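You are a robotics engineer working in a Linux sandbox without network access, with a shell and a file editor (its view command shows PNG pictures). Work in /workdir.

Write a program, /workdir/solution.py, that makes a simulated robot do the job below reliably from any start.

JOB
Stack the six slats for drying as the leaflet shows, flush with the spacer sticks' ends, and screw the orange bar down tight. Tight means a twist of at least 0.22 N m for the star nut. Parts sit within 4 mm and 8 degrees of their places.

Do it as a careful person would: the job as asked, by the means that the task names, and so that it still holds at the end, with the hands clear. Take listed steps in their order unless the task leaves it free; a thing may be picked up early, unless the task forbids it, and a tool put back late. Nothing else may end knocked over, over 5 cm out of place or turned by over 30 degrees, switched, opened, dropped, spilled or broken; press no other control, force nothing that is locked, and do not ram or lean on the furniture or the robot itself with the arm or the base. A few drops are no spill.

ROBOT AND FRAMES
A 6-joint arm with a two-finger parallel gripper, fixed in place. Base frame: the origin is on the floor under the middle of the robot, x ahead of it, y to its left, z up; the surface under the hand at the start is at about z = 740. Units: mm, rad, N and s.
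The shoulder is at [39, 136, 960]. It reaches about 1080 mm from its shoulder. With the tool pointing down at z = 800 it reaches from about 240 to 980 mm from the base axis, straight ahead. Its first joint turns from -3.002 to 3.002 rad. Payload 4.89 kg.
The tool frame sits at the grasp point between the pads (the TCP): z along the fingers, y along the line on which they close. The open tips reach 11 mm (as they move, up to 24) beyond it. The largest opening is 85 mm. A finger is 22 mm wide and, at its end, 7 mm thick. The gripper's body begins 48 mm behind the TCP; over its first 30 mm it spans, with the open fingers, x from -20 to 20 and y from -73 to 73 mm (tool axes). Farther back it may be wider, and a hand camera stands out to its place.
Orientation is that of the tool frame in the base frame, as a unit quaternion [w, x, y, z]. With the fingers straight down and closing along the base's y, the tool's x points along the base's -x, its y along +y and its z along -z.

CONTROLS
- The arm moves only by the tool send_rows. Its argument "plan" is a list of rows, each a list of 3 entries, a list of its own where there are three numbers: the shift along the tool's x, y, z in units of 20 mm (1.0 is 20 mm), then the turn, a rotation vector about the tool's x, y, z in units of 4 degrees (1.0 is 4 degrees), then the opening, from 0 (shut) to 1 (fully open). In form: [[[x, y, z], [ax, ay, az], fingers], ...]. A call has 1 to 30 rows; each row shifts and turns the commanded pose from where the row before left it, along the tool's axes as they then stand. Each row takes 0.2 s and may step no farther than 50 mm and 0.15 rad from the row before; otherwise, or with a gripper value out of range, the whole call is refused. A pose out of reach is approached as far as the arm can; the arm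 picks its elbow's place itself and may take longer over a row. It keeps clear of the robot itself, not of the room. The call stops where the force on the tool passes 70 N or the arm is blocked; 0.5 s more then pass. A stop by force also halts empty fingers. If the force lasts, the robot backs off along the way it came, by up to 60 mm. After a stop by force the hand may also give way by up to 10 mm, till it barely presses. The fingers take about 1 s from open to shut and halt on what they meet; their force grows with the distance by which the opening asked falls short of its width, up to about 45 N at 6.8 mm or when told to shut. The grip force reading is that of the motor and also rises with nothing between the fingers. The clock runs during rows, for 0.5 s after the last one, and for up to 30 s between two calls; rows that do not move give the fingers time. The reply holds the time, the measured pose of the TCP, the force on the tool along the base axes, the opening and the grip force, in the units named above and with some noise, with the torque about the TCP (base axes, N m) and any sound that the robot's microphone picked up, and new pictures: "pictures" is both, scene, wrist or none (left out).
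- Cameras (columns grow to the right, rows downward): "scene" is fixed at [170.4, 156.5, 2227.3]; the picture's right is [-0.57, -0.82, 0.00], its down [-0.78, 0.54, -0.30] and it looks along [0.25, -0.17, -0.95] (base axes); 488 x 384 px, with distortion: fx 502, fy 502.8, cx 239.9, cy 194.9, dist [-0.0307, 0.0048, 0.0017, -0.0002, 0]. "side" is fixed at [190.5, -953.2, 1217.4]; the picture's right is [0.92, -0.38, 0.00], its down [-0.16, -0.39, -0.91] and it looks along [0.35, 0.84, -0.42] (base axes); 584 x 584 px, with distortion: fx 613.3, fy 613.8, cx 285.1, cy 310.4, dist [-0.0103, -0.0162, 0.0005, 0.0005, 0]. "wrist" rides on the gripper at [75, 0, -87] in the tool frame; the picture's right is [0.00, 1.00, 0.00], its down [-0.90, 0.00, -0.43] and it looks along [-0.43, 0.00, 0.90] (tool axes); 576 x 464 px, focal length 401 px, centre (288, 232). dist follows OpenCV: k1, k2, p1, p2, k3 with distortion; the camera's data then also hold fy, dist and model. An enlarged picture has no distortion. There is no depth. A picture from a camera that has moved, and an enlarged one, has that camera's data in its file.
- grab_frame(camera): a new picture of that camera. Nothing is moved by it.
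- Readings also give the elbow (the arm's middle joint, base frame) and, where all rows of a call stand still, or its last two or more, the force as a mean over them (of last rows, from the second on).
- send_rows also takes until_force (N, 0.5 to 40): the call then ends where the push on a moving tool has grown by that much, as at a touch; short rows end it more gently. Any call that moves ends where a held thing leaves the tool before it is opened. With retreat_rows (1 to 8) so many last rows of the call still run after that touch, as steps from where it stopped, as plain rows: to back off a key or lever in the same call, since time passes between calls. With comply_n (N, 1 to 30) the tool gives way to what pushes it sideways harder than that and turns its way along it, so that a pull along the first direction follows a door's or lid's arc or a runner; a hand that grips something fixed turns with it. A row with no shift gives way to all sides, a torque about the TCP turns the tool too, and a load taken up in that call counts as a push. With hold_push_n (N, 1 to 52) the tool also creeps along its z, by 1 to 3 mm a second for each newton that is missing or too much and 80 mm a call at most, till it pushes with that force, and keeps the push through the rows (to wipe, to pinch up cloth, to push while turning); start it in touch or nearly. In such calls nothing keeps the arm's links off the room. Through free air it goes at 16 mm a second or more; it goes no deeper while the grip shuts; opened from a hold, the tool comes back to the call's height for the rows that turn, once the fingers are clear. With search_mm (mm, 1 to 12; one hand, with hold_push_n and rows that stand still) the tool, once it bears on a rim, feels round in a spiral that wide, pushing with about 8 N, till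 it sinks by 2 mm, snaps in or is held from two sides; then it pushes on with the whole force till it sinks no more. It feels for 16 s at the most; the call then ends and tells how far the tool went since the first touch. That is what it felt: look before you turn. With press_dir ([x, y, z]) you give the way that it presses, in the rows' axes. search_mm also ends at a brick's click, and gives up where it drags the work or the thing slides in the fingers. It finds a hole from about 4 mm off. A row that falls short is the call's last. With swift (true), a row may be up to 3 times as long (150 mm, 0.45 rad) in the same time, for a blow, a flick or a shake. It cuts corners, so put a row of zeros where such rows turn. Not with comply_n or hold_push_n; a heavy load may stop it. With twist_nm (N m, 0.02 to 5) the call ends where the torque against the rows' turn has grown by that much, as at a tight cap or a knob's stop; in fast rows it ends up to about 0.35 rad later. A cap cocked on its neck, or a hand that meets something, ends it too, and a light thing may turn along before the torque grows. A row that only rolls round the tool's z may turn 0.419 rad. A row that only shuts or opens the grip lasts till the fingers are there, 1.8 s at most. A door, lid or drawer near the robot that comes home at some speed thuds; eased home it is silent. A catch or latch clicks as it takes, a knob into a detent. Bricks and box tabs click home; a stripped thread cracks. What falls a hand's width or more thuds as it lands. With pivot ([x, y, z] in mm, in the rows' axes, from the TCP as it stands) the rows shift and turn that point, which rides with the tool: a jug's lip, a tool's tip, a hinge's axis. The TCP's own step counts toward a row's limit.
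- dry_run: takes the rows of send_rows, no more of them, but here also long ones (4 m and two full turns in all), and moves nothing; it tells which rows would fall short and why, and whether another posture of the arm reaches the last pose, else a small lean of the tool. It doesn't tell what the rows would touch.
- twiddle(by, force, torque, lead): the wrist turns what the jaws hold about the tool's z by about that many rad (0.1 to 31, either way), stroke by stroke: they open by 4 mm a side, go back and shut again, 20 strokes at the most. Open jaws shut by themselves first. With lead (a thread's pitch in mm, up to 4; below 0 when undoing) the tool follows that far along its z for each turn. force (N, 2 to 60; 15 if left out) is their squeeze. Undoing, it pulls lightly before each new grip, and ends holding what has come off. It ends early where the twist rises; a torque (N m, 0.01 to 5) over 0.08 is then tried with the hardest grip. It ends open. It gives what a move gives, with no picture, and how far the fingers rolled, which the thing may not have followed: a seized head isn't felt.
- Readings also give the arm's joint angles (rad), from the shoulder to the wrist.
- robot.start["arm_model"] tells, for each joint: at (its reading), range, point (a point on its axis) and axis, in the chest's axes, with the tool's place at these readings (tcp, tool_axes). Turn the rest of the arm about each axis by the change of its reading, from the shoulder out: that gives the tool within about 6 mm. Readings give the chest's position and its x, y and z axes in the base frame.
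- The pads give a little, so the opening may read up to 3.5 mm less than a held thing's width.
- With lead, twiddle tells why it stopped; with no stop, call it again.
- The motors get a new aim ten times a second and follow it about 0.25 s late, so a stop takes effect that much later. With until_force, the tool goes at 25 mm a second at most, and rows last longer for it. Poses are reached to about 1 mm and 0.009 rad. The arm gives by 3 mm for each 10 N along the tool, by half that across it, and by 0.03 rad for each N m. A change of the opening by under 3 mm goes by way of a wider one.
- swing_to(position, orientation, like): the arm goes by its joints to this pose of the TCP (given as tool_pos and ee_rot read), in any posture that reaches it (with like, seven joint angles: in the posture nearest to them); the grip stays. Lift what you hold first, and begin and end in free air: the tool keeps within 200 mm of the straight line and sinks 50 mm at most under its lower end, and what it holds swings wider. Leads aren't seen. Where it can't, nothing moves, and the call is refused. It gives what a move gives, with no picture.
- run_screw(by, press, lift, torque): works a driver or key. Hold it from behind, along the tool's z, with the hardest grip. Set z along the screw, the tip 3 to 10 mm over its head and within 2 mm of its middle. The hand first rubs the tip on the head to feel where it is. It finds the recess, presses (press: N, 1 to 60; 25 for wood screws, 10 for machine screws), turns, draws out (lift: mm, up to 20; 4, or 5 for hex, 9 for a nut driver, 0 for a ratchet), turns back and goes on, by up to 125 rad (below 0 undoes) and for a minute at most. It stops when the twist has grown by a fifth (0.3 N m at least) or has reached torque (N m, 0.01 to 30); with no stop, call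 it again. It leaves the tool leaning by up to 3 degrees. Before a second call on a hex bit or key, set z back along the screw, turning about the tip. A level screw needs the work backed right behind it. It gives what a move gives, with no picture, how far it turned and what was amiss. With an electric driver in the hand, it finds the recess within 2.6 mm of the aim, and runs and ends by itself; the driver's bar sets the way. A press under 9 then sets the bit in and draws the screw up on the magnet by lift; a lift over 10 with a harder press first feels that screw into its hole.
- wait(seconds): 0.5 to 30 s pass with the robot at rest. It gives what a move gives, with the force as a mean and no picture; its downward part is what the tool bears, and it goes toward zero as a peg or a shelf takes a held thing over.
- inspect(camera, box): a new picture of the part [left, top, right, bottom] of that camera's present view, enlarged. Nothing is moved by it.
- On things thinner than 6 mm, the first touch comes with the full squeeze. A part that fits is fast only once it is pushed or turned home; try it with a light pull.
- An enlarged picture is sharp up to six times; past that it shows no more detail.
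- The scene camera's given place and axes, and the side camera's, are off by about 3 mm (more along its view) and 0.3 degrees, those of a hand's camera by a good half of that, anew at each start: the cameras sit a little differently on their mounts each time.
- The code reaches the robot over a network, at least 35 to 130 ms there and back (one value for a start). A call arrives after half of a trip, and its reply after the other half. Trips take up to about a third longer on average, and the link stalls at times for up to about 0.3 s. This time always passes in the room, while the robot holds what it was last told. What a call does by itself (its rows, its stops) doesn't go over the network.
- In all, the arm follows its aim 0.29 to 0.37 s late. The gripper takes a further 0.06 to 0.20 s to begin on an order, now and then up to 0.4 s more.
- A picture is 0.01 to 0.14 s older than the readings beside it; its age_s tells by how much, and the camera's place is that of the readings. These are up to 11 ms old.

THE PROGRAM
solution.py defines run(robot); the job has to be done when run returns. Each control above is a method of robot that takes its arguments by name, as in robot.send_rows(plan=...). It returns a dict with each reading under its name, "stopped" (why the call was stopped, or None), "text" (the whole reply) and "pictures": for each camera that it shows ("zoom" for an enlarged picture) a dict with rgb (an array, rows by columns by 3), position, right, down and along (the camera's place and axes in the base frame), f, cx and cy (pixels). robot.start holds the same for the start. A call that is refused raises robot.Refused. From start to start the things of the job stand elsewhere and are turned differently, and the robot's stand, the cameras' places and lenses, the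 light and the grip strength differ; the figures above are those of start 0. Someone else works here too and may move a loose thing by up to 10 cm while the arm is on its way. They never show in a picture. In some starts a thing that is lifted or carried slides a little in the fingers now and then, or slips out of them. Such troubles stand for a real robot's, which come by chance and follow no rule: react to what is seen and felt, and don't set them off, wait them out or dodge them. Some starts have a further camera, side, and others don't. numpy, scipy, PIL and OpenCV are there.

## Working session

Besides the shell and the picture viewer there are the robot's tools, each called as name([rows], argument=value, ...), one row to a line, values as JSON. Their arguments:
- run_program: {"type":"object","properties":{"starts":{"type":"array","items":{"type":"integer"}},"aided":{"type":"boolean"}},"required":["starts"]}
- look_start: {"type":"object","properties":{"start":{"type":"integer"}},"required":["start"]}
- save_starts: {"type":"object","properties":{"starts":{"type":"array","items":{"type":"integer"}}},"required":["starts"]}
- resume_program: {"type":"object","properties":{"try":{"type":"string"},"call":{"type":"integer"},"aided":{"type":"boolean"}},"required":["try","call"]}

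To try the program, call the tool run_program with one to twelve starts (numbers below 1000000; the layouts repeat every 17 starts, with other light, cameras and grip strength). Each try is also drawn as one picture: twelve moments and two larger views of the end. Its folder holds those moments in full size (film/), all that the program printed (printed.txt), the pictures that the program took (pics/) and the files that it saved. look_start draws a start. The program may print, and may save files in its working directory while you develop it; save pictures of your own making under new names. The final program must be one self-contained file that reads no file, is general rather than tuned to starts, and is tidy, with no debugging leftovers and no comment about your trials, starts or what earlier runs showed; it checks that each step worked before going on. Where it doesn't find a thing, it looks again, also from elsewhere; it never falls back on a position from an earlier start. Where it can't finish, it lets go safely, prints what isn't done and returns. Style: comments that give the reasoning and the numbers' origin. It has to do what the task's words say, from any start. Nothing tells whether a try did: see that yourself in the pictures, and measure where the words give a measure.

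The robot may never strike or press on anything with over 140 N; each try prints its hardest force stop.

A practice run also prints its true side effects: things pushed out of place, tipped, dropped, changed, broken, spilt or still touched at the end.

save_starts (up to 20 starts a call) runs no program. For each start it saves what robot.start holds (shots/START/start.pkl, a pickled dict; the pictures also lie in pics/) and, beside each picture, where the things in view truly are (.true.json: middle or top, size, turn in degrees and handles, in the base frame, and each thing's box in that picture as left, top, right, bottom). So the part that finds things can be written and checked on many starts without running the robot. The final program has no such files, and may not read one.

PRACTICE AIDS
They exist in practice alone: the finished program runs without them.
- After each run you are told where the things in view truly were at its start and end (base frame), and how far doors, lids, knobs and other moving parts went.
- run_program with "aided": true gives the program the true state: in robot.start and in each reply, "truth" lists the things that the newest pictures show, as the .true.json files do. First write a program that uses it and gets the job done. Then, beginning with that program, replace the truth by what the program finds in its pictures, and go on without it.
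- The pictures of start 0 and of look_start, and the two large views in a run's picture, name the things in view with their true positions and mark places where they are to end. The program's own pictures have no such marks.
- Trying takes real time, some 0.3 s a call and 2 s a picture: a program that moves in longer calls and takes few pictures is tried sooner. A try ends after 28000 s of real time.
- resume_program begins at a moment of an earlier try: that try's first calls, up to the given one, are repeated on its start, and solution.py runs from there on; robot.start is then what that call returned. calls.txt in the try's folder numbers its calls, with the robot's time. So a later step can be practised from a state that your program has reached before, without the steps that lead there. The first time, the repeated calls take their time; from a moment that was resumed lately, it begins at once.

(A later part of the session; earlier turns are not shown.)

```bash
cd /workdir; ls; ls dev runs; wc -l src/*.py; cat src/a_geom.py
```

```text
__pycache__
dev
pics
runs
shots
solution.py
src
start0
dev:
a.png
b.png
build.sh
cal.pkl
col.py
e1.py
e2.py
e3.py
e4.py
e5.py
layouts.pkl
lib.py
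load.py
m_scene0.png
m_scene1.png
m_side0.png
m_side1.png
m_wrist0.png
m_wrist1.png
mont.py
sheet.py
sum.py
t1.py
t1b.py
t2.py
t3.py
t4.py
t5.py
t6.py
t7.py
t8.py
tail.py
top.py
tri.py

runs:
002_start2
003_start2
004_start2
005_start2
006_start2
007_start2
008_start2
009_start0
009_start11
009_start14
009_start15
009_start3
009_start4
009_start5
009_start8
010_start4
010_start9
011_start4
011_start9
012_start10
012_start16
012_start2
012_start4
012_start5
012_start8
  222 src/a_geom.py
  345 src/b_vision.py
  183 src/c_arm.py
  593 src/d_job.py
 1343 total
"""Stack six slats on the drying jig with spacer sticks, and clamp them under the press bar.

The leaflet's order is kept: two slats, two sticks, two slats, two sticks, two slats, the bar, the
two star nuts. Every step is look, grasp, look at the part in the hand, set down by touch, look
again. A part that was moved, has slid or has fallen is found anew and the step is repeated.

All planning is done in the bench frame, which is taken from the bolted-down jig: the origin is
midway between its rods, x runs along the rods' line away from its end wall, y away from the
robot, and z is the robot's own. A pose is a 4 x 4 matrix. Units: mm, rad, N and N m.
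"""
import functools
import itertools

import cv2
import numpy as np
from scipy.spatial.transform import Rotation

# Heights, from the task's bench height and the jig's and parts' measured sizes.
BENCH = 740.0
BEARER_TOP = BENCH + 24.0
END_WALL_TOP = BENCH + 90.0
SHANK_TOP = BENCH + 100.0        # where a rod's thread ends on its thicker shank
ROD_TOP = BENCH + 123.0
ROD_X = 85.0                    # the rods stand 170 mm apart, like the bar's holes
COURSE = 29.0                   # a slat of 15 mm and a stick of 14 mm
SLAT_Y = 40.0                   # flush: half a stick (65) less half a slat (25)
CARRY_Z = ROD_TOP + 47.0        # the TCP is up to 32 mm over a held part's foot: 15 mm to spare

# The stretch of bench that is searched for parts; farther right lies the next job's cardboard.
BENCH_X = (-600.0, 680.0)
BENCH_Y = (-275.0, 470.0)


# ---------------------------------------------------------------------------------- geometry

def shift(x=0.0, y=0.0, z=0.0):
    pose = np.eye(4)
    pose[:3, 3] = x, y, z
    return pose


def turn(x=0.0, y=0.0, z=0.0):
    pose = np.eye(4)
    pose[:3, :3] = Rotation.from_rotvec([x, y, z]).as_matrix()
    return pose


def flat(x, y, z, yaw=0.0):
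    return shift(x, y, z) @ turn(z=yaw)


def twist(six):
    """The pose that shifts by the first three numbers and turns by the last three."""
    return shift(*six[:3]) @ turn(*six[3:])


def inverse(pose):
    result = np.eye(4)
    result[:3, :3] = pose[:3, :3].T
    result[:3, 3] = -pose[:3, :3].T @ pose[:3, 3]
    return result


def apply(pose, points):
    return np.asarray(points, float) @ pose[:3, :3].T + pose[:3, 3]


def rotvec(pose):
    return Rotation.from_matrix(pose[:3, :3]).as_rotvec()


def heading(pose):
    return np.arctan2(pose[1, 0], pose[0, 0])


def tilt(pose):
    return np.arccos(min(1.0, abs(pose[2, 2])))


def wrap(angle, period=2 * np.pi):
    return (angle + period / 2) % period - period / 2


def apart(a, b):
    """The level distance between two poses."""
    return np.linalg.norm(a[:2, 3] - b[:2, 3])


def ramp(values, zero, one):
    return np.clip((values - zero) / (one - zero), 0.0, 1.0)


# Fingers down, with the hand camera behind them and looking along the frame's +x.
DOWN = turn(y=np.pi)


class Box:
    """A solid block, used both as an obstacle and as something that hides the view."""

    def __init__(self, xs, ys, zs, pose=np.eye(4)):
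        limits = np.sort(np.array([xs, ys, zs], float))
        self.half = (limits[:, 1] - limits[:, 0]) / 2
        self.pose = pose @ shift(*limits.mean(axis=1))
        extent = np.abs(self.pose[:3, :3]) @ self.half
        self.low, self.high = self.pose[:3, 3] - extent, self.pose[:3, 3] + extent

    def at(self, pose):
        return Box(*np.outer(self.half, [-1, 1]), pose @ self.pose)

    def distance(self, points):
        over = np.abs(apply(inverse(self.pose), points)) - self.half
        return np.linalg.norm(np.maximum(over, 0), axis=-1) + np.minimum(over.max(axis=-1), 0)

    def hides(self, eye, points):
        """Whether the lines of sight enter the block before their last 2 mm."""
        local = inverse(self.pose)
        start = apply(local, eye)
        ray = apply(local, points) - start + 1e-9
        a, b = (-self.half - start) / ray, (self.half - start) / ray
        enter, leave = np.minimum(a, b).max(axis=-1), np.maximum(a, b).min(axis=-1)
        return (enter < leave) & (leave > 0) & (enter < 1 - 2 / np.linalg.norm(ray, axis=-1))

    def surface(self, spacing):
        axes = [np.linspace(-h, h, int(np.ceil(2 * h / spacing)) + 1) for h in self.half]
        grid = np.stack(np.meshgrid(*axes), axis=-1).reshape(-1, 3)
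        return apply(self.pose, grid[(np.abs(grid) > self.half - 1e-6).any(axis=1)])


def rectangle(x0, x1, y0, y1):
    return np.array([[x0, y0], [x1, y0], [x1, y1], [x0, y1]], float)


def circle(x, y, radius, count=20):
    angle = np.arange(count) * 2 * np.pi / count
    return np.column_stack([x + radius * np.cos(angle), y + radius * np.sin(angle)])


def rim(outline, z, facing, spacing=4.0):
    """Samples of a prism's upper (facing 1) or lower (-1) rim; the outline runs anticlockwise.

    A sample holds the point, the edge's direction and the normals of its two faces.
    """
    samples = []
    for a, b in zip(outline, np.roll(outline, -1, axis=0)):
        length = np.linalg.norm(b - a)
        dx, dy = (b - a) / length
        count = max(1, int(length / spacing))
        for k in (np.arange(count) + 0.5) / count:
            samples.append([[*(a + k * (b - a)), z], [dx, dy, 0], [0, 0, facing], [dy, -dx, 0]])
    return np.array(samples, float)


def prism(outline, z0, z1, spacing=4.0):
    return np.concatenate([rim(outline, z1, 1, spacing), rim(outline, z0, -1, spacing)])


class Kind:
    """A kind of loose part. Its frame is in the middle of its foot, with x along its length."""

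    def __init__(self, name, outline, height, grip, blocks, holes=(), bore=0.0, foot=0.0, ways=2):
        self.name, self.outline, self.height, self.grip = name, outline, height, grip
        self.period = 2 * np.pi / ways
        self.radius = np.linalg.norm(outline, axis=1).max()
        self.boxes = [Box(xs, ys, (0, height)) for xs, ys in blocks]
        self.points = np.concatenate([box.surface(12.0) for box in self.boxes])
        self.edges = prism(outline, foot, height, 3.0)
        self.holes = np.concatenate([np.zeros((0, 4, 3))] + [
            rim(circle(x, 0, bore / 2)[::-1], height, 1) for x in holes])


def star_outline():
    """Six lobes, 38 mm over the tips and 33 mm over two pairs of them."""
    angle = np.arange(72) * np.pi / 36
    radius = 16.2 + 3.25 * (0.5 + 0.5 * np.cos(6 * angle)) ** 1.3
    return np.column_stack([radius * np.cos(angle), radius * np.sin(angle)])


BAR_HALF = np.array([[72, -65], [98, -65], [98, 65], [72, 65], [72, 14], [-72, 14]], float)
# The wooden parts' edges are eased, so their outlines show 0.2 mm inside their faces.
SLAT = Kind("slat", rectangle(-119.8, 119.8, -24.8, 24.8), 15.0, 50.0, [((-120, 120), (-25, 25))])
STICK = Kind("spacer stick", rectangle(-65, 65, -10.8, 10.8), 14.0, 22.0, [((-65, 65), (-11, 11))],
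             holes=[0], bore=9.5)
BAR = Kind("press bar", np.concatenate([BAR_HALF, -BAR_HALF]), 12.0, 28.0,
           [((-72, 72), (-14, 14)), ((72, 98), (-65, 65)), ((-98, -72), (-65, 65))],
           holes=[-ROD_X, ROD_X], bore=9.5)
NUT = Kind("star nut", star_outline(), 22.0, 33.0, [((-17.5, 17.5), (-16.5, 16.5))],
           holes=[0], bore=8.3, foot=10.0, ways=6)
KINDS = (SLAT, BAR, STICK, NUT)

PLATE = Box((-135, 135), (-78, 78), (BENCH, BENCH + 5))
END_WALL = Box((-127, -123), (-65.5, 65.5), (BENCH, END_WALL_TOP))
BEARERS = [Box((x - 11, x + 11), (-65, 65), (BENCH, BEARER_TOP)) for x in (-ROD_X, ROD_X)]
RODS = [Box((x - 4, x + 4), (-4, 4), (BENCH, ROD_TOP)) for x in (-ROD_X, ROD_X)]
JIG_SOLIDS = [END_WALL] + BEARERS + RODS
PLATE_EDGES = rim(rectangle(-135, 135, -78, 78), BENCH + 5, 1)
JIG_EDGES = np.concatenate(
    [PLATE_EDGES, rim(rectangle(-127, -123, -65.5, 65.5), END_WALL_TOP, 1)]
    + [rim(rectangle(x - 11, x + 11, -65, 65), BEARER_TOP, 1) for x in (-ROD_X, ROD_X)])


def tip_reach(width):
    """How far the fingertips stand beyond the TCP; they swing forward as they close."""
    return np.interp(width, [0, 22, 33, 40, 50, 62, 85], [24.2, 24.3, 23.6, 22.7, 21.2, 18.5, 11.1])


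def finger_boxes(width):
    """Pad, its back, knuckle and links of both fingers, in the tool frame."""
    h, tip = width / 2, tip_reach(width)
    outer = np.interp(width, [30, 60, 85], [65, 68, 73.5])
    boxes = []
    for s in (-1, 1):
        boxes += [Box((-11, 11), (s * h, s * (h + 7)), (tip - 38, tip)),
                  Box((-8, 8), (s * (h + 7), s * (h + 13)), (tip - 40, tip - 5)),
                  Box((-19.5, 19.5), (s * (h - 1), s * (h + 15)), (-50, tip - 38)),
                  Box((-14, 14), (s * (h + 15), s * (h + 31)), (-50, tip - 40)),
                  Box((-20, 20), (0, s * outer), (-92, -48))]
    return boxes


# The gripper's round body, the block on its back, and the camera with its bracket.
HAND_BODY = [Box((-38, 38), (-38, 38), (-200, -78)), Box((-56, -38), (-15, 15), (-130, -78)),
             Box((38, 102), (-15, 15), (-130, -80))]
```

```bash
cd /workdir; cat src/b_vision.py
```

```text
# ------------------------------------------------------------------------------------ vision

class View:
    """A picture, with its camera's pose in the frame that is worked in."""

    def __init__(self, picture, frame=np.eye(4), mount=np.eye(4), grey=0.0, fingers=()):
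        self.picture, self.fingers = picture, list(fingers)
        camera = shift(*picture["position"])
        axes = np.column_stack([picture[name] for name in ("right", "down", "along")])
        camera[:3, :3] = Rotation.from_matrix(axes).as_matrix()
        self.camera = inverse(frame) @ camera @ mount
        self.rgb = cv2.GaussianBlur(picture["rgb"].astype(np.float32), (0, 0), 0.6)
        # Logarithms of colour ratios do not change with shade; the 6 tames the grain in the dark.
        log = np.log(cv2.GaussianBlur(self.rgb, (0, 0), 0.7) + 6)
        self.light = log.mean(axis=2)
        self.warm = log[..., 0] - log[..., 2] - np.float32(grey)
        self.blue = log[..., 2] - log[..., 1]
        self.maps = {}

    def project(self, points, camera=None):
        p = self.picture
        local = apply(inverse(self.camera if camera is None else camera), points)
        depth = np.maximum(local[..., 2], 1.0)
        x, y = local[..., 0] / depth, local[..., 1] / depth
        if p.get("dist") is not None:
            k1, k2, p1, p2, k3 = p["dist"]
            r = np.minimum(x * x + y * y, 2.0)
            s = 1 + k1 * r + k2 * r ** 2 + k3 * r ** 3
            x, y = (x * s + 2 * p1 * x * y + p2 * (r + 2 * x * x),
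                    y * s + 2 * p2 * x * y + p1 * (r + 2 * y * y))
        return np.stack([x * p["f"] + p["cx"], y * p.get("fy", p["f"]) + p["cy"]], axis=-1) - 0.5

    def sees(self, points, solids=()):
        pixel = self.project(points)
        seen = ((pixel > 2) & (pixel < np.array(self.light.shape[::-1]) - 3)).all(axis=-1)
        for box in [*self.fingers, *solids]:
            seen[seen] = ~box.hides(self.camera[:3, 3], points[seen])
        return seen

    def colour_map(self, kind):
        """How much each pixel looks like that kind of part (None: the jig), from 0 to 1.

        Against the grey bench, log(red / blue) is 0.25 to 0.47 on the slats, about 0.62 on the
        sticks, 1.25 on the bar and 0 on the black nuts; log(blue / green) is 0.4 on the jig.
        """
        if kind not in self.maps:
            if kind is None:
                likeness = ramp(self.blue - min(np.median(self.blue), 0.1), 0.12, 0.3)
            elif kind is SLAT:
                likeness = ramp(self.warm, 0.1, 0.26) * ramp(self.warm, 0.62, 0.52)
            elif kind is STICK:
                likeness = ramp(self.warm, 0.25, 0.55) * ramp(self.warm, 1.0, 0.85)
                likeness *= ramp(self.darkness(), 0.1, 0.35)
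            elif kind is BAR:
                likeness = ramp(self.warm, 0.65, 0.95)
            else:
                likeness = ramp(np.abs(self.warm), 0.35, 0.2) * ramp(self.darkness(), 0.2, 0.6)
            self.maps[kind] = likeness.astype(np.float32)
        return self.maps[kind]

    def darkness(self):
        """How much darker a pixel is than the bench and slats around it, some 30 mm across."""
        sigma = 30 * self.picture["f"] / max(self.camera[2, 3] - BENCH, 150) / 4
        weight = ((self.warm > -0.25) & (self.warm < 0.5)).astype(np.float32) + 1e-4
        total, count = (cv2.GaussianBlur(cv2.resize(image, None, fx=0.25, fy=0.25,
                                                    interpolation=cv2.INTER_AREA), (0, 0), sigma)
                        for image in (np.exp(self.light) * weight, weight))
        return cv2.resize(np.log(total / count), self.light.shape[::-1]) - self.light


def sample(image, pixel):
    """The image's values at an array of pixels with two leading axes."""
    return cv2.remap(image, pixel.astype(np.float32), None, cv2.INTER_LINEAR,
                     borderMode=cv2.BORDER_REPLICATE)


def find_edges(view, edges, pose, reach, colour=None, solids=()):
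    """Looks across a model's visible edges, up to reach pixels to each side, for the picture's.

    With a colour map only the silhouette is sought, where that colour ends: this is coarse, but
    shadows cannot mislead it. Without, any step in colour counts. Returns the model's samples,
    their normals in the picture and the pixels found, and which of these are clear steps.
    """
    points = apply(pose, edges[:, 0])
    along, level, side = (edges[:, k] @ pose[:3, :3].T for k in (1, 2, 3))
    sight = view.camera[:3, 3] - points
    front = [(normal * sight).sum(axis=1) > 0 for normal in (level, side)]
    use = front[0] ^ front[1] if colour is not None else front[0] | front[1]
    use[use] = view.sees(points[use], solids)
    if not use.any():
        return edges[use], np.zeros((0, 2)), np.zeros((0, 2)), np.zeros(0, bool)
    pixel = view.project(points[use])
    tangent = view.project(points[use] + along[use] / 2) - pixel
    tangent /= np.linalg.norm(tangent, axis=1, keepdims=True) + 1e-9
    normal = tangent[:, ::-1] * [1, -1]
    outward = view.project(points[use] + (level[use] + side[use]) / 2) - pixel
    normal *= np.sign((normal * outward).sum(axis=1, keepdims=True))
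    steps = np.arange(-reach - 1, reach + 1.1, 0.5)
    lines = pixel[:, None] + steps[:, None] * normal[:, None]
    image = view.rgb if colour is None else colour
    profile = sum(sample(image, lines + k * tangent[:, None]) for k in (-1, 0, 1)) / 3
    slope = profile[:, :-2] - profile[:, 2:]
    if colour is None:
        strength = np.linalg.norm(slope, axis=2) / (profile.mean(axis=(1, 2))[:, None] + 15)
    else:
        strength = slope
    middle = strength[:, 1:-1]
    peaks = middle * ((middle >= strength[:, :-2]) & (middle >= strength[:, 2:]))
    best = (peaks * np.exp(-0.5 * (steps[2:-2] / reach) ** 2)).argmax(axis=1)
    rows = np.arange(len(best))
    before, peak, after = (strength[rows, best + k] for k in range(3))
    between = np.clip((after - before) / (2 * (2 * peak - before - after) + 1e-9), -1, 1)
    found = pixel + (steps[2:-2][best] + between / 2)[:, None] * normal
    return edges[use], normal, found, peaks[rows, best] > (0.04 if colour is None else 0.08)


def solve(misses, start, sigma, scale):
    """Robust least squares. The numbers are held near 0 by their sigma; a miss of more than
    scale pixels counts for little."""
    values, sigma = np.array(start, float), np.asarray(sigma, float)
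    base = misses(values)
    slopes = np.column_stack([(misses(values + step) - base) / 1e-4
                              for step in np.eye(len(values)) * 1e-4])
    change = np.zeros(len(values))
    for _ in range(6):
        weight = 1 / (1 + ((base + slopes @ change) / scale) ** 2) ** 2
        weighted = slopes.T * weight
        change = -np.linalg.solve(weighted @ slopes + np.diag(sigma ** -2),
                                  weighted @ base + values / sigma ** 2)
    return values + change


# How far a part may be from its expected pose: along its x, y and z, and about them.
LYING = (20, 20, 0.02, 1e-4, 1e-4, 0.3)
LOOSE = (20, 20, 5, 0.1, 0.1, 0.3)
THREADED = (0.05, 0.05, 0.02, 1e-4, 1e-4, 0.3)
GRIPPED = (5, 0.5, 0.1, 0.002, 0.002, 0.01)
SLID = (5, 0.5, 3, 0.01, 0.1, 0.01)         # flat pads leave it free only in their own plane


class Part:
    """A part as it was last seen, with the share of its edges that the pictures bore out."""

    def __init__(self, kind, pose, support=1.0):
        self.kind, self.pose, self.support = kind, pose, support

    def boxes(self):
        return [box.at(self.pose) for box in self.kind.boxes]

    def is_at(self, other):
        return min(box.distance(apply(self.pose, [0, 0, self.kind.height / 2]))
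                   for box in other.boxes()) < 2


def fit_part(views, kind, pose, sigma=LYING, coarse=(8, 5, 3), fine=(2, 1.5), solids=()):
    """Moves a part's model onto its edges in the views: first its silhouette, then all edges."""
    values = np.zeros(6)
    every_edge = np.concatenate([kind.edges, kind.holes])
    for stage, reach in enumerate([*coarse, *fine]):
        rough = stage < len(coarse)
        found = [find_edges(view, kind.edges if rough else every_edge, pose @ twist(values), reach,
                            view.colour_map(kind) if rough else None, solids) for view in views]

        def misses(trial):
            return np.concatenate([
                ((view.project(apply(pose @ twist(trial), edges[:, 0])) - pixel) * normal).sum(1)[clear]
                for view, (edges, normal, pixel, clear) in zip(views, found)])

        values = solve(misses, values, sigma, reach * 0.6)
    # The long sides fit wherever the part has slid along them, so ends and holes count apart.
    edges, clear = (np.concatenate([item[k] for item in found]) for k in (0, 3))
    good = clear.copy()
    good[clear] = np.abs(misses(values)) < 0.7 * fine[-1]
    crosswise = np.abs(edges[:, 1, 1]) > 0.6
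    shares = [good[group].mean() for group in (crosswise, ~crosswise) if group.sum() >= 5]
    return Part(kind, pose @ twist(values), min(shares, default=0.0))


def top_view(views, maps, xs, ys, z, solids=()):
    """The views' maps laid on a level grid: 1 where they show the colour, -1 where they do not,
    and 0 where nothing is seen. Steep lines of sight count most, as they show no side faces."""
    grid = np.stack([*np.meshgrid(xs, ys), np.full((len(ys), len(xs)), z)], axis=-1)
    total, weights = np.zeros((2, len(ys), len(xs)))
    for view, image in zip(views, maps):
        sight = view.camera[:3, 3] - grid
        weight = view.sees(grid, solids) * (sight[..., 2] / np.linalg.norm(sight, axis=-1)) ** 6
        total += weight * (2 * sample(image, view.project(grid)) - 1)
        weights += weight
    return (total / (weights + 1e-6)).astype(np.float32)


def match_outline(evidence, outline, cell, period, count, least):
    """Places where the outline is filled with the colour and a 6 mm band round it is not.
    Yields (column, row, yaw, score), best first; a perfect match scores 1."""
    radius = np.linalg.norm(outline, axis=1).max()
    half = int((radius + 10) / cell)
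    best, best_yaw = np.full(evidence.shape, -1.0), np.zeros(evidence.shape)

    def filled(shape, yaw, centre):
        corners = apply(turn(z=yaw), np.pad(outline, ((0, 0), (0, 1))))[:, :2] / cell + centre
        return cv2.fillPoly(np.zeros(shape, np.uint8), [np.int32(corners * 16)], 1, shift=4)

    for yaw in np.linspace(0, period, int(period * radius / 7) + 3, endpoint=False):
        inside = filled((2 * half + 1,) * 2, yaw, half)
        gap = cv2.distanceTransform(1 - inside, cv2.DIST_L2, 3) * cell
        band = (gap > 2) & (gap < 8.1)
        kernel = 0.6 * inside / inside.sum() - 0.4 * band / band.sum()
        score = cv2.filter2D(evidence, -1, np.float32(kernel), borderType=cv2.BORDER_CONSTANT)
        best_yaw[score > best] = yaw
        best = np.maximum(best, score)
    for _ in range(count):
        row, column = np.unravel_index(best.argmax(), best.shape)
        if best[row, column] < least:
            return
        yield column, row, best_yaw[row, column], best[row, column]
        taken = filled(best.shape, best_yaw[row, column], [column, row])
        best[cv2.distanceTransform(1 - taken, cv2.DIST_L2, 3) * cell < 10] = -1


def find_parts(views, kind, count, solids, z=BENCH, sigma=LYING, known=()):
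    """Up to count parts of one kind, other than the known ones, that lie at about this height."""
    cell = 3.0 if kind in (SLAT, BAR) else 2.0
    xs, ys = np.arange(*BENCH_X, cell), np.arange(*BENCH_Y, cell)
    evidence = top_view(views, [view.colour_map(kind) for view in views], xs, ys,
                        z + kind.height - 4, solids)
    rated = []
    for column, row, yaw, score in match_outline(evidence, kind.outline, cell, kind.period,
                                                 count + len(known) + 2, 0.35):
        part = fit_part(views, kind, flat(xs[column], ys[row], z, yaw), sigma, solids=solids)
        rated.append((score * part.support, part))
    parts = []
    # True parts rate over 0.4; shadows and the leaflet's drawings stay under 0.3.
    for rating, part in sorted(rated, key=lambda item: -item[0]):
        if rating > 0.33 and not any(part.is_at(other) for other in [*known, *parts]):
            parts.append(part)
    return parts[:count]


def spot_jig(view, robot):
    """The jig's rough frame from its blue plate, with y pointing away from the robot's place,
    and how fully the plate is seen (0 to 1)."""
    xs, ys = np.arange(-300, 1200, 4.0), np.arange(-1200, 1200, 4.0)
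    evidence = top_view([view], [view.colour_map(None)], xs, ys, BENCH + 8)
    column, row, yaw, score = next(match_outline(evidence, rectangle(-135, 135, -78, 78), 4.0,
                                                 np.pi, 1, -1.0))
    frame = flat(xs[column], ys[row], 0, yaw)
    return frame if apply(inverse(frame), robot)[1] < 0 else frame @ turn(z=np.pi), score


def rod_edges(view):
    """The outlines of the rods' bright threaded ends, which depend on where the camera is."""
    samples = []
    for x in (-ROD_X, ROD_X):
        toward = (view.camera[:3, 3] - [x, 0, 0]) * [1, 1, 0]
        distance = np.linalg.norm(toward)
        if distance > 30:
            toward /= distance
            for side, z in itertools.product((-1, 1), np.arange(ROD_TOP - 21, ROD_TOP - 2)):
                out = side * np.cross([0, 0, 1], toward)
                samples.append([[x, 0, z] + 4 * out, [0, 0, 1], toward, out - toward])
    return np.array(samples).reshape(-1, 4, 3)


def fit_jig(views, frame, mount_sigma=(1e-3,) * 3 + (1e-6,) * 3):
    """The jig's frame and the error in the hand camera's mounting, fitted together.

    Seen from several sides and heights the two come apart, since only the mounting's error
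    turns with the hand. Returns the frame, the mounting's correction and the edges' support.
    """
    values = np.zeros(9)
    given = [view.camera for view in views]

    def cameras(trial):
        to_jig = inverse(frame @ flat(trial[0], trial[1], 0, trial[2]))
        return [to_jig @ camera @ twist(trial[3:]) for camera in given]

    for reach in (10, 6, 4, 3, 2, 1.5, 1.5):
        found = []
        for view, camera in zip(views, cameras(values)):
            view.camera = camera
            # The plate's outline against the bench is the safe guide while the fit is far off.
            rough = reach > 4
            edges = PLATE_EDGES if rough else np.concatenate([JIG_EDGES, rod_edges(view)])
            found.append(find_edges(view, edges, np.eye(4), reach,
                                    view.colour_map(None) if rough else None, JIG_SOLIDS))

        def misses(trial):
            return np.concatenate([
                ((view.project(edges[:, 0], camera) - pixel) * normal).sum(1)[clear]
                for view, camera, (edges, normal, pixel, clear) in zip(views, cameras(trial), found)])

        values = solve(misses, values, [50, 50, 0.3, *mount_sigma], reach * 0.6)
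    for view, camera in zip(views, given):
        view.camera = camera
    support = (np.abs(misses(values)) < 1).sum() / max(1, sum(len(f[3]) for f in found))
    return frame @ flat(values[0], values[1], 0, values[2]), twist(values[3:]), support


def bench_grey(view):
    """The camera's colour cast, read off the neutral bench round the jig."""
    xs, ys = np.meshgrid(np.arange(-300, 300, 5.0), np.arange(-200, 150, 5.0))
    grid = np.stack([xs, ys, np.full(xs.shape, BENCH)], axis=-1)
    warm = sample(view.warm, view.project(grid))[view.sees(grid)]
    return float(np.median(warm[np.abs(warm) < 0.2]))


def find_leaflet(views):
    """The blocks that the leaflet takes up, and how clearly it stands out (0 to 1).

    It is a white card of 420 x 322 mm that leans back by 35 degrees on a foot 193 mm deep. Its
    lower edge gives its distance and turn, and then its sides give its place along that edge.
    """
    lean = turn(x=np.radians(55))

    def best(poses, border, inward):
        inner, outer = (np.array([apply(pose @ lean, border + k * inward) for pose in poses])
                        for k in (4, -4))
        total, count = 0.0, 1.0
        for view in views:
            seen = view.sees(inner, JIG_SOLIDS)
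            step = sample(view.light, view.project(inner)) - sample(view.light, view.project(outer))
            total += (np.clip(step / 0.3, -1, 1) * seen).sum(axis=1)
            count += seen.sum(axis=1)
        index = total.argmax()
        return poses[index], total[index] / count[index]

    pose, clear = best([flat(0, y, BENCH, yaw) for y in np.arange(90, 330, 3.0)
                        for yaw in np.radians(np.arange(-20, 20.1, 1.0))],
                       np.array([[x, 0, 0] for x in range(-200, 201, 10)]), np.array([0, 1, 0]))
    sides = np.array([[x, s, 0] for x in (-210, 210) for s in range(10, 320, 10)])
    pose, _ = best([pose @ shift(x) for x in np.arange(-200, 200, 2.0)], sides,
                   -np.sign(sides) * [1, 0, 0])
    return [Box((-216, 216), (-4, 326), (-40, 7), pose @ lean),
            Box((-216, 216), (-7, 195), (0, 6), pose)], clear


def find_wall(views):
    """The x of the room's wall, which ends the bench on the left: the wall's paint is bluer than
    the bench by about 0.06. If it is not seen, it is taken to be past the limits of the search."""
    xs, ys = np.arange(BENCH_X[0], -250, 2.0), np.arange(-200, 200, 5.0)
    warm = top_view(views, [(np.clip(view.warm, -0.12, 0) + 1) / 2 for view in views], xs, ys, BENCH)
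    step = np.convolve(np.median(warm, axis=0), np.repeat([1, -1], 15) / 15, "valid")
    return xs[step.argmax() + 15] if step.max() > 0.025 else BENCH_X[0]
```

```bash
cd /workdir; cat src/c_arm.py
```

```text
# --------------------------------------------------------------------------------------- arm

# The arm's build, as robot.start["arm_model"] gives it.
SHOULDER = np.array([60.0, 0.0, 960.0])     # on the first joint's axis
SIDE_STEP = 134.0               # the hand works this far to the left of that axis
WRIST_LINK = 100.0
HAND_LENGTH = 242.0             # from the wrist's centre to the TCP
LONGEST_SPAN = 805.0            # upper arm and forearm are 817 mm; the elbow stays a little bent
LAST_JOINT_RANGE = 2.95         # its stops are at 3.05
WRIST_RADIUS = 60.0


class Setback(Exception):
    """A step did not work out, and may be tried again after a new look."""


def posture(tool):
    """For a tool pose in the base frame: the first and the last joint's angles, the span from
    shoulder to forearm's end, and the places of the three wrist joints."""
    wrist = tool[:3, 3] - HAND_LENGTH * tool[:3, 2]
    dx, dy, _ = wrist - SHOULDER
    first = np.arctan2(dy, dx) - np.arcsin(min(1.0, SIDE_STEP / np.hypot(dx, dy)))
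    left = np.array([-np.sin(first), np.cos(first), 0.0])
    link = np.cross(tool[:3, 2], left)
    link /= np.linalg.norm(link)
    last = np.arctan2(tool[:3, 0] @ np.cross(link, tool[:3, 2]), -tool[:3, 0] @ link)
    inner = wrist - WRIST_LINK * link
    forearm = inner - SIDE_STEP * left
    return first, last, np.linalg.norm(forearm - SHOULDER), np.array([wrist, inner, forearm])


@functools.lru_cache(maxsize=None)
def hand_points(width):
    return np.concatenate([box.surface(6.0) for box in finger_boxes(width)]
                          + [box.surface(12.0) for box in HAND_BODY])


def clearance(points, obstacles):
    """The least distance from points to obstacles, as far as it is under 40 mm."""
    low, high = points.min(axis=0) - 40, points.max(axis=0) + 40
    return min([40.0] + [box.distance(points).min() for box in obstacles
                         if (box.low < high).all() and (box.high > low).all()])


def between(a, b, share, spin=0.0):
    """The pose that share of the way from a to b, turning by about spin round the vertical."""
    rest = rotvec(inverse(turn(z=spin) @ a) @ b)
    pose = turn(z=share * spin) @ a @ turn(*(share * rest))
    pose[:3, 3] = a[:3, 3] + share * (b[:3, 3] - a[:3, 3])
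    return pose


def at_height(pose, z):
    return shift(z=z - pose[2, 3]) @ pose


class Hand:
    """Moves the tool to poses in the bench frame, and takes pictures with its camera.

    Rows are steps from the robot's last aim, which it does not report; so the aim is kept here.
    The trim is what must be added to a pose, in the place being worked at, to really get there.
    """

    def __init__(self, robot):
        self.robot = robot
        self.frame, self.mount, self.grey = np.eye(4), np.eye(4), 0.0
        self.opening = 85.0
        self.read(robot.start)
        self.aim, self.trim = self.pose, np.zeros(3)

    def pose_in(self, reply):
        w, x, y, z = reply["ee_rot"]
        pose = shift(*reply["tool_pos"])
        pose[:3, :3] = Rotation.from_quat([x, y, z, w]).as_matrix()
        return inverse(self.frame) @ pose

    def read(self, reply):
        self.reply, self.pose, self.width = reply, self.pose_in(reply), reply["width"]
        self.force = self.frame[:3, :3].T @ (reply.get("mean force") or reply["wrist_force"])

    def use_frame(self, frame):
        self.aim = inverse(frame) @ self.frame @ self.aim
        self.frame = frame
        self.read(self.reply)

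    def view(self, reply):
        fingers = [box.at(self.pose_in(reply)) for box in finger_boxes(reply["width"])]
        return View(reply["pictures"]["wrist"], self.frame, self.mount, self.grey, fingers)

    def reaches(self, pose):
        _, last, span, _ = posture(self.frame @ pose)
        return 230 < span <= LONGEST_SPAN and abs(last) < LAST_JOINT_RANGE

    def within_reach(self, pose):
        """The pose, drawn in toward the robot if it is too far."""
        inward = (apply(inverse(self.frame), SHOULDER) - pose[:3, 3]) * [1, 1, 0]
        while posture(self.frame @ pose)[2] > LONGEST_SPAN:
            pose = shift(*(3 * inward / np.linalg.norm(inward))) @ pose
        return pose

    def room(self, pose, width, obstacles):
        """The clearance of the hand and the wrist."""
        joints = apply(inverse(self.frame), posture(self.frame @ pose)[3])
        return min([clearance(apply(pose, hand_points(round(width))), obstacles)]
                   + [box.distance(joints).min() - WRIST_RADIUS for box in obstacles
                      if box.high[2] > CARRY_Z])

    def line(self, start, goal, step):
        """Poses at most step mm and 0.13 rad apart. The turn goes the way round that keeps the
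        last joint between its stops, which is not always the shorter one."""
        (first0, last0, *_), (first1, last1, *_) = (posture(self.frame @ p) for p in (start, goal))
        spin = (first1 - first0) - (last1 - last0)
        rest = np.linalg.norm(rotvec(inverse(turn(z=spin) @ start) @ goal))
        count = int(max(np.linalg.norm(goal[:3, 3] - start[:3, 3]) / step,
                        (abs(spin) + rest) / 0.13)) + 1
        return [between(start, goal, (k + 1) / count, spin) for k in range(count)]

    def follow(self, poses, still=0, picture=False, **options):
        """Runs through the poses and rests for some rows. Returns whether it felt a touch."""
        rows, previous = [], self.aim
        for pose in [*poses, *[poses[-1] if poses else self.aim] * still]:
            step = inverse(previous) @ pose
            rows.append(([(step[:3, 3] / 20).round(6).tolist(),
                          (rotvec(step) / np.radians(4)).round(6).tolist(),
                          float(self.opening / 85)], pose))
            previous = pose
        while rows:
            call, rows = rows[:30], rows[30:]
            shown = {"pictures": "wrist"} if picture and not rows else {}
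            self.read(self.robot.send_rows(plan=[row for row, _ in call], **options, **shown))
            start, self.aim, stopped = self.aim, call[-1][1], self.reply["stopped"]
            way = self.aim[:3, 3] - start[:3, 3]
            if stopped and "as was asked" in stopped:
                # After a touch the aim stays on the rows' line, level with the tool.
                share = (self.pose[:3, 3] + self.trim - start[:3, 3]) @ way / (way @ way + 1e-9)
                self.aim = shift(*(share * way)) @ start
                return True
            error = inverse(self.aim) @ self.pose
            if (stopped or np.linalg.norm(error[:3, 3]) > 7 + 0.02 * np.linalg.norm(way)
                    or np.linalg.norm(rotvec(error)) > 0.06):
                self.aim = self.pose
                raise Setback(stopped or "the arm fell short of its aim")
        return False

    def move(self, goal, step=40.0, **options):
        return self.follow(self.line(self.aim, shift(*self.trim) @ goal, step), **options)

    def feel(self, goal, step=1.0, force=3.0, **options):
        """Moves until a touch. The arm stops 0.3 s late and is as stiff as 3.3 N a mm, so rows of
        1 mm add about 5 N to the force asked for."""
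        return self.move(goal, step, until_force=force, **options)

    def settle(self, goal, within=0.4, point=(0, 0, 0)):
        """Brings a point of the tool to its place more closely than one move does. The joints
        overshoot when they reverse, so only half of the error is taken out at a time."""
        for _ in range(4):
            self.move(goal, 10.0)
            error = apply(goal, point) - apply(self.pose, point)
            if np.linalg.norm(error[:2]) < within and abs(error[2]) < 2 * within:
                break
            self.trim = np.clip(self.trim + 0.55 * error, -5, 5)

    def grip(self, opening):
        self.opening = min(opening, 85.0)
        self.follow([], still=3)

    def look(self):
        """A picture at rest; the first row lets the arm, which lags, catch up."""
        self.follow([], still=1, picture=True)
        return self.view(self.reply)

    def feel_for_hole(self):
        """Lets the robot feel round in a spiral till the held part sinks, and push it home."""
        self.read(self.robot.send_rows(plan=[[[0, 0, 0], [0, 0, 0], 0.0]] * 3, hold_push_n=8,
                                       search_mm=4))
        self.aim, self.trim = self.pose, np.zeros(3)

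    def twiddle(self, **options):
        self.read(self.robot.twiddle(**options))
        self.aim, self.trim, self.opening = self.pose, np.zeros(3), self.width
        return self.reply["text"]
```

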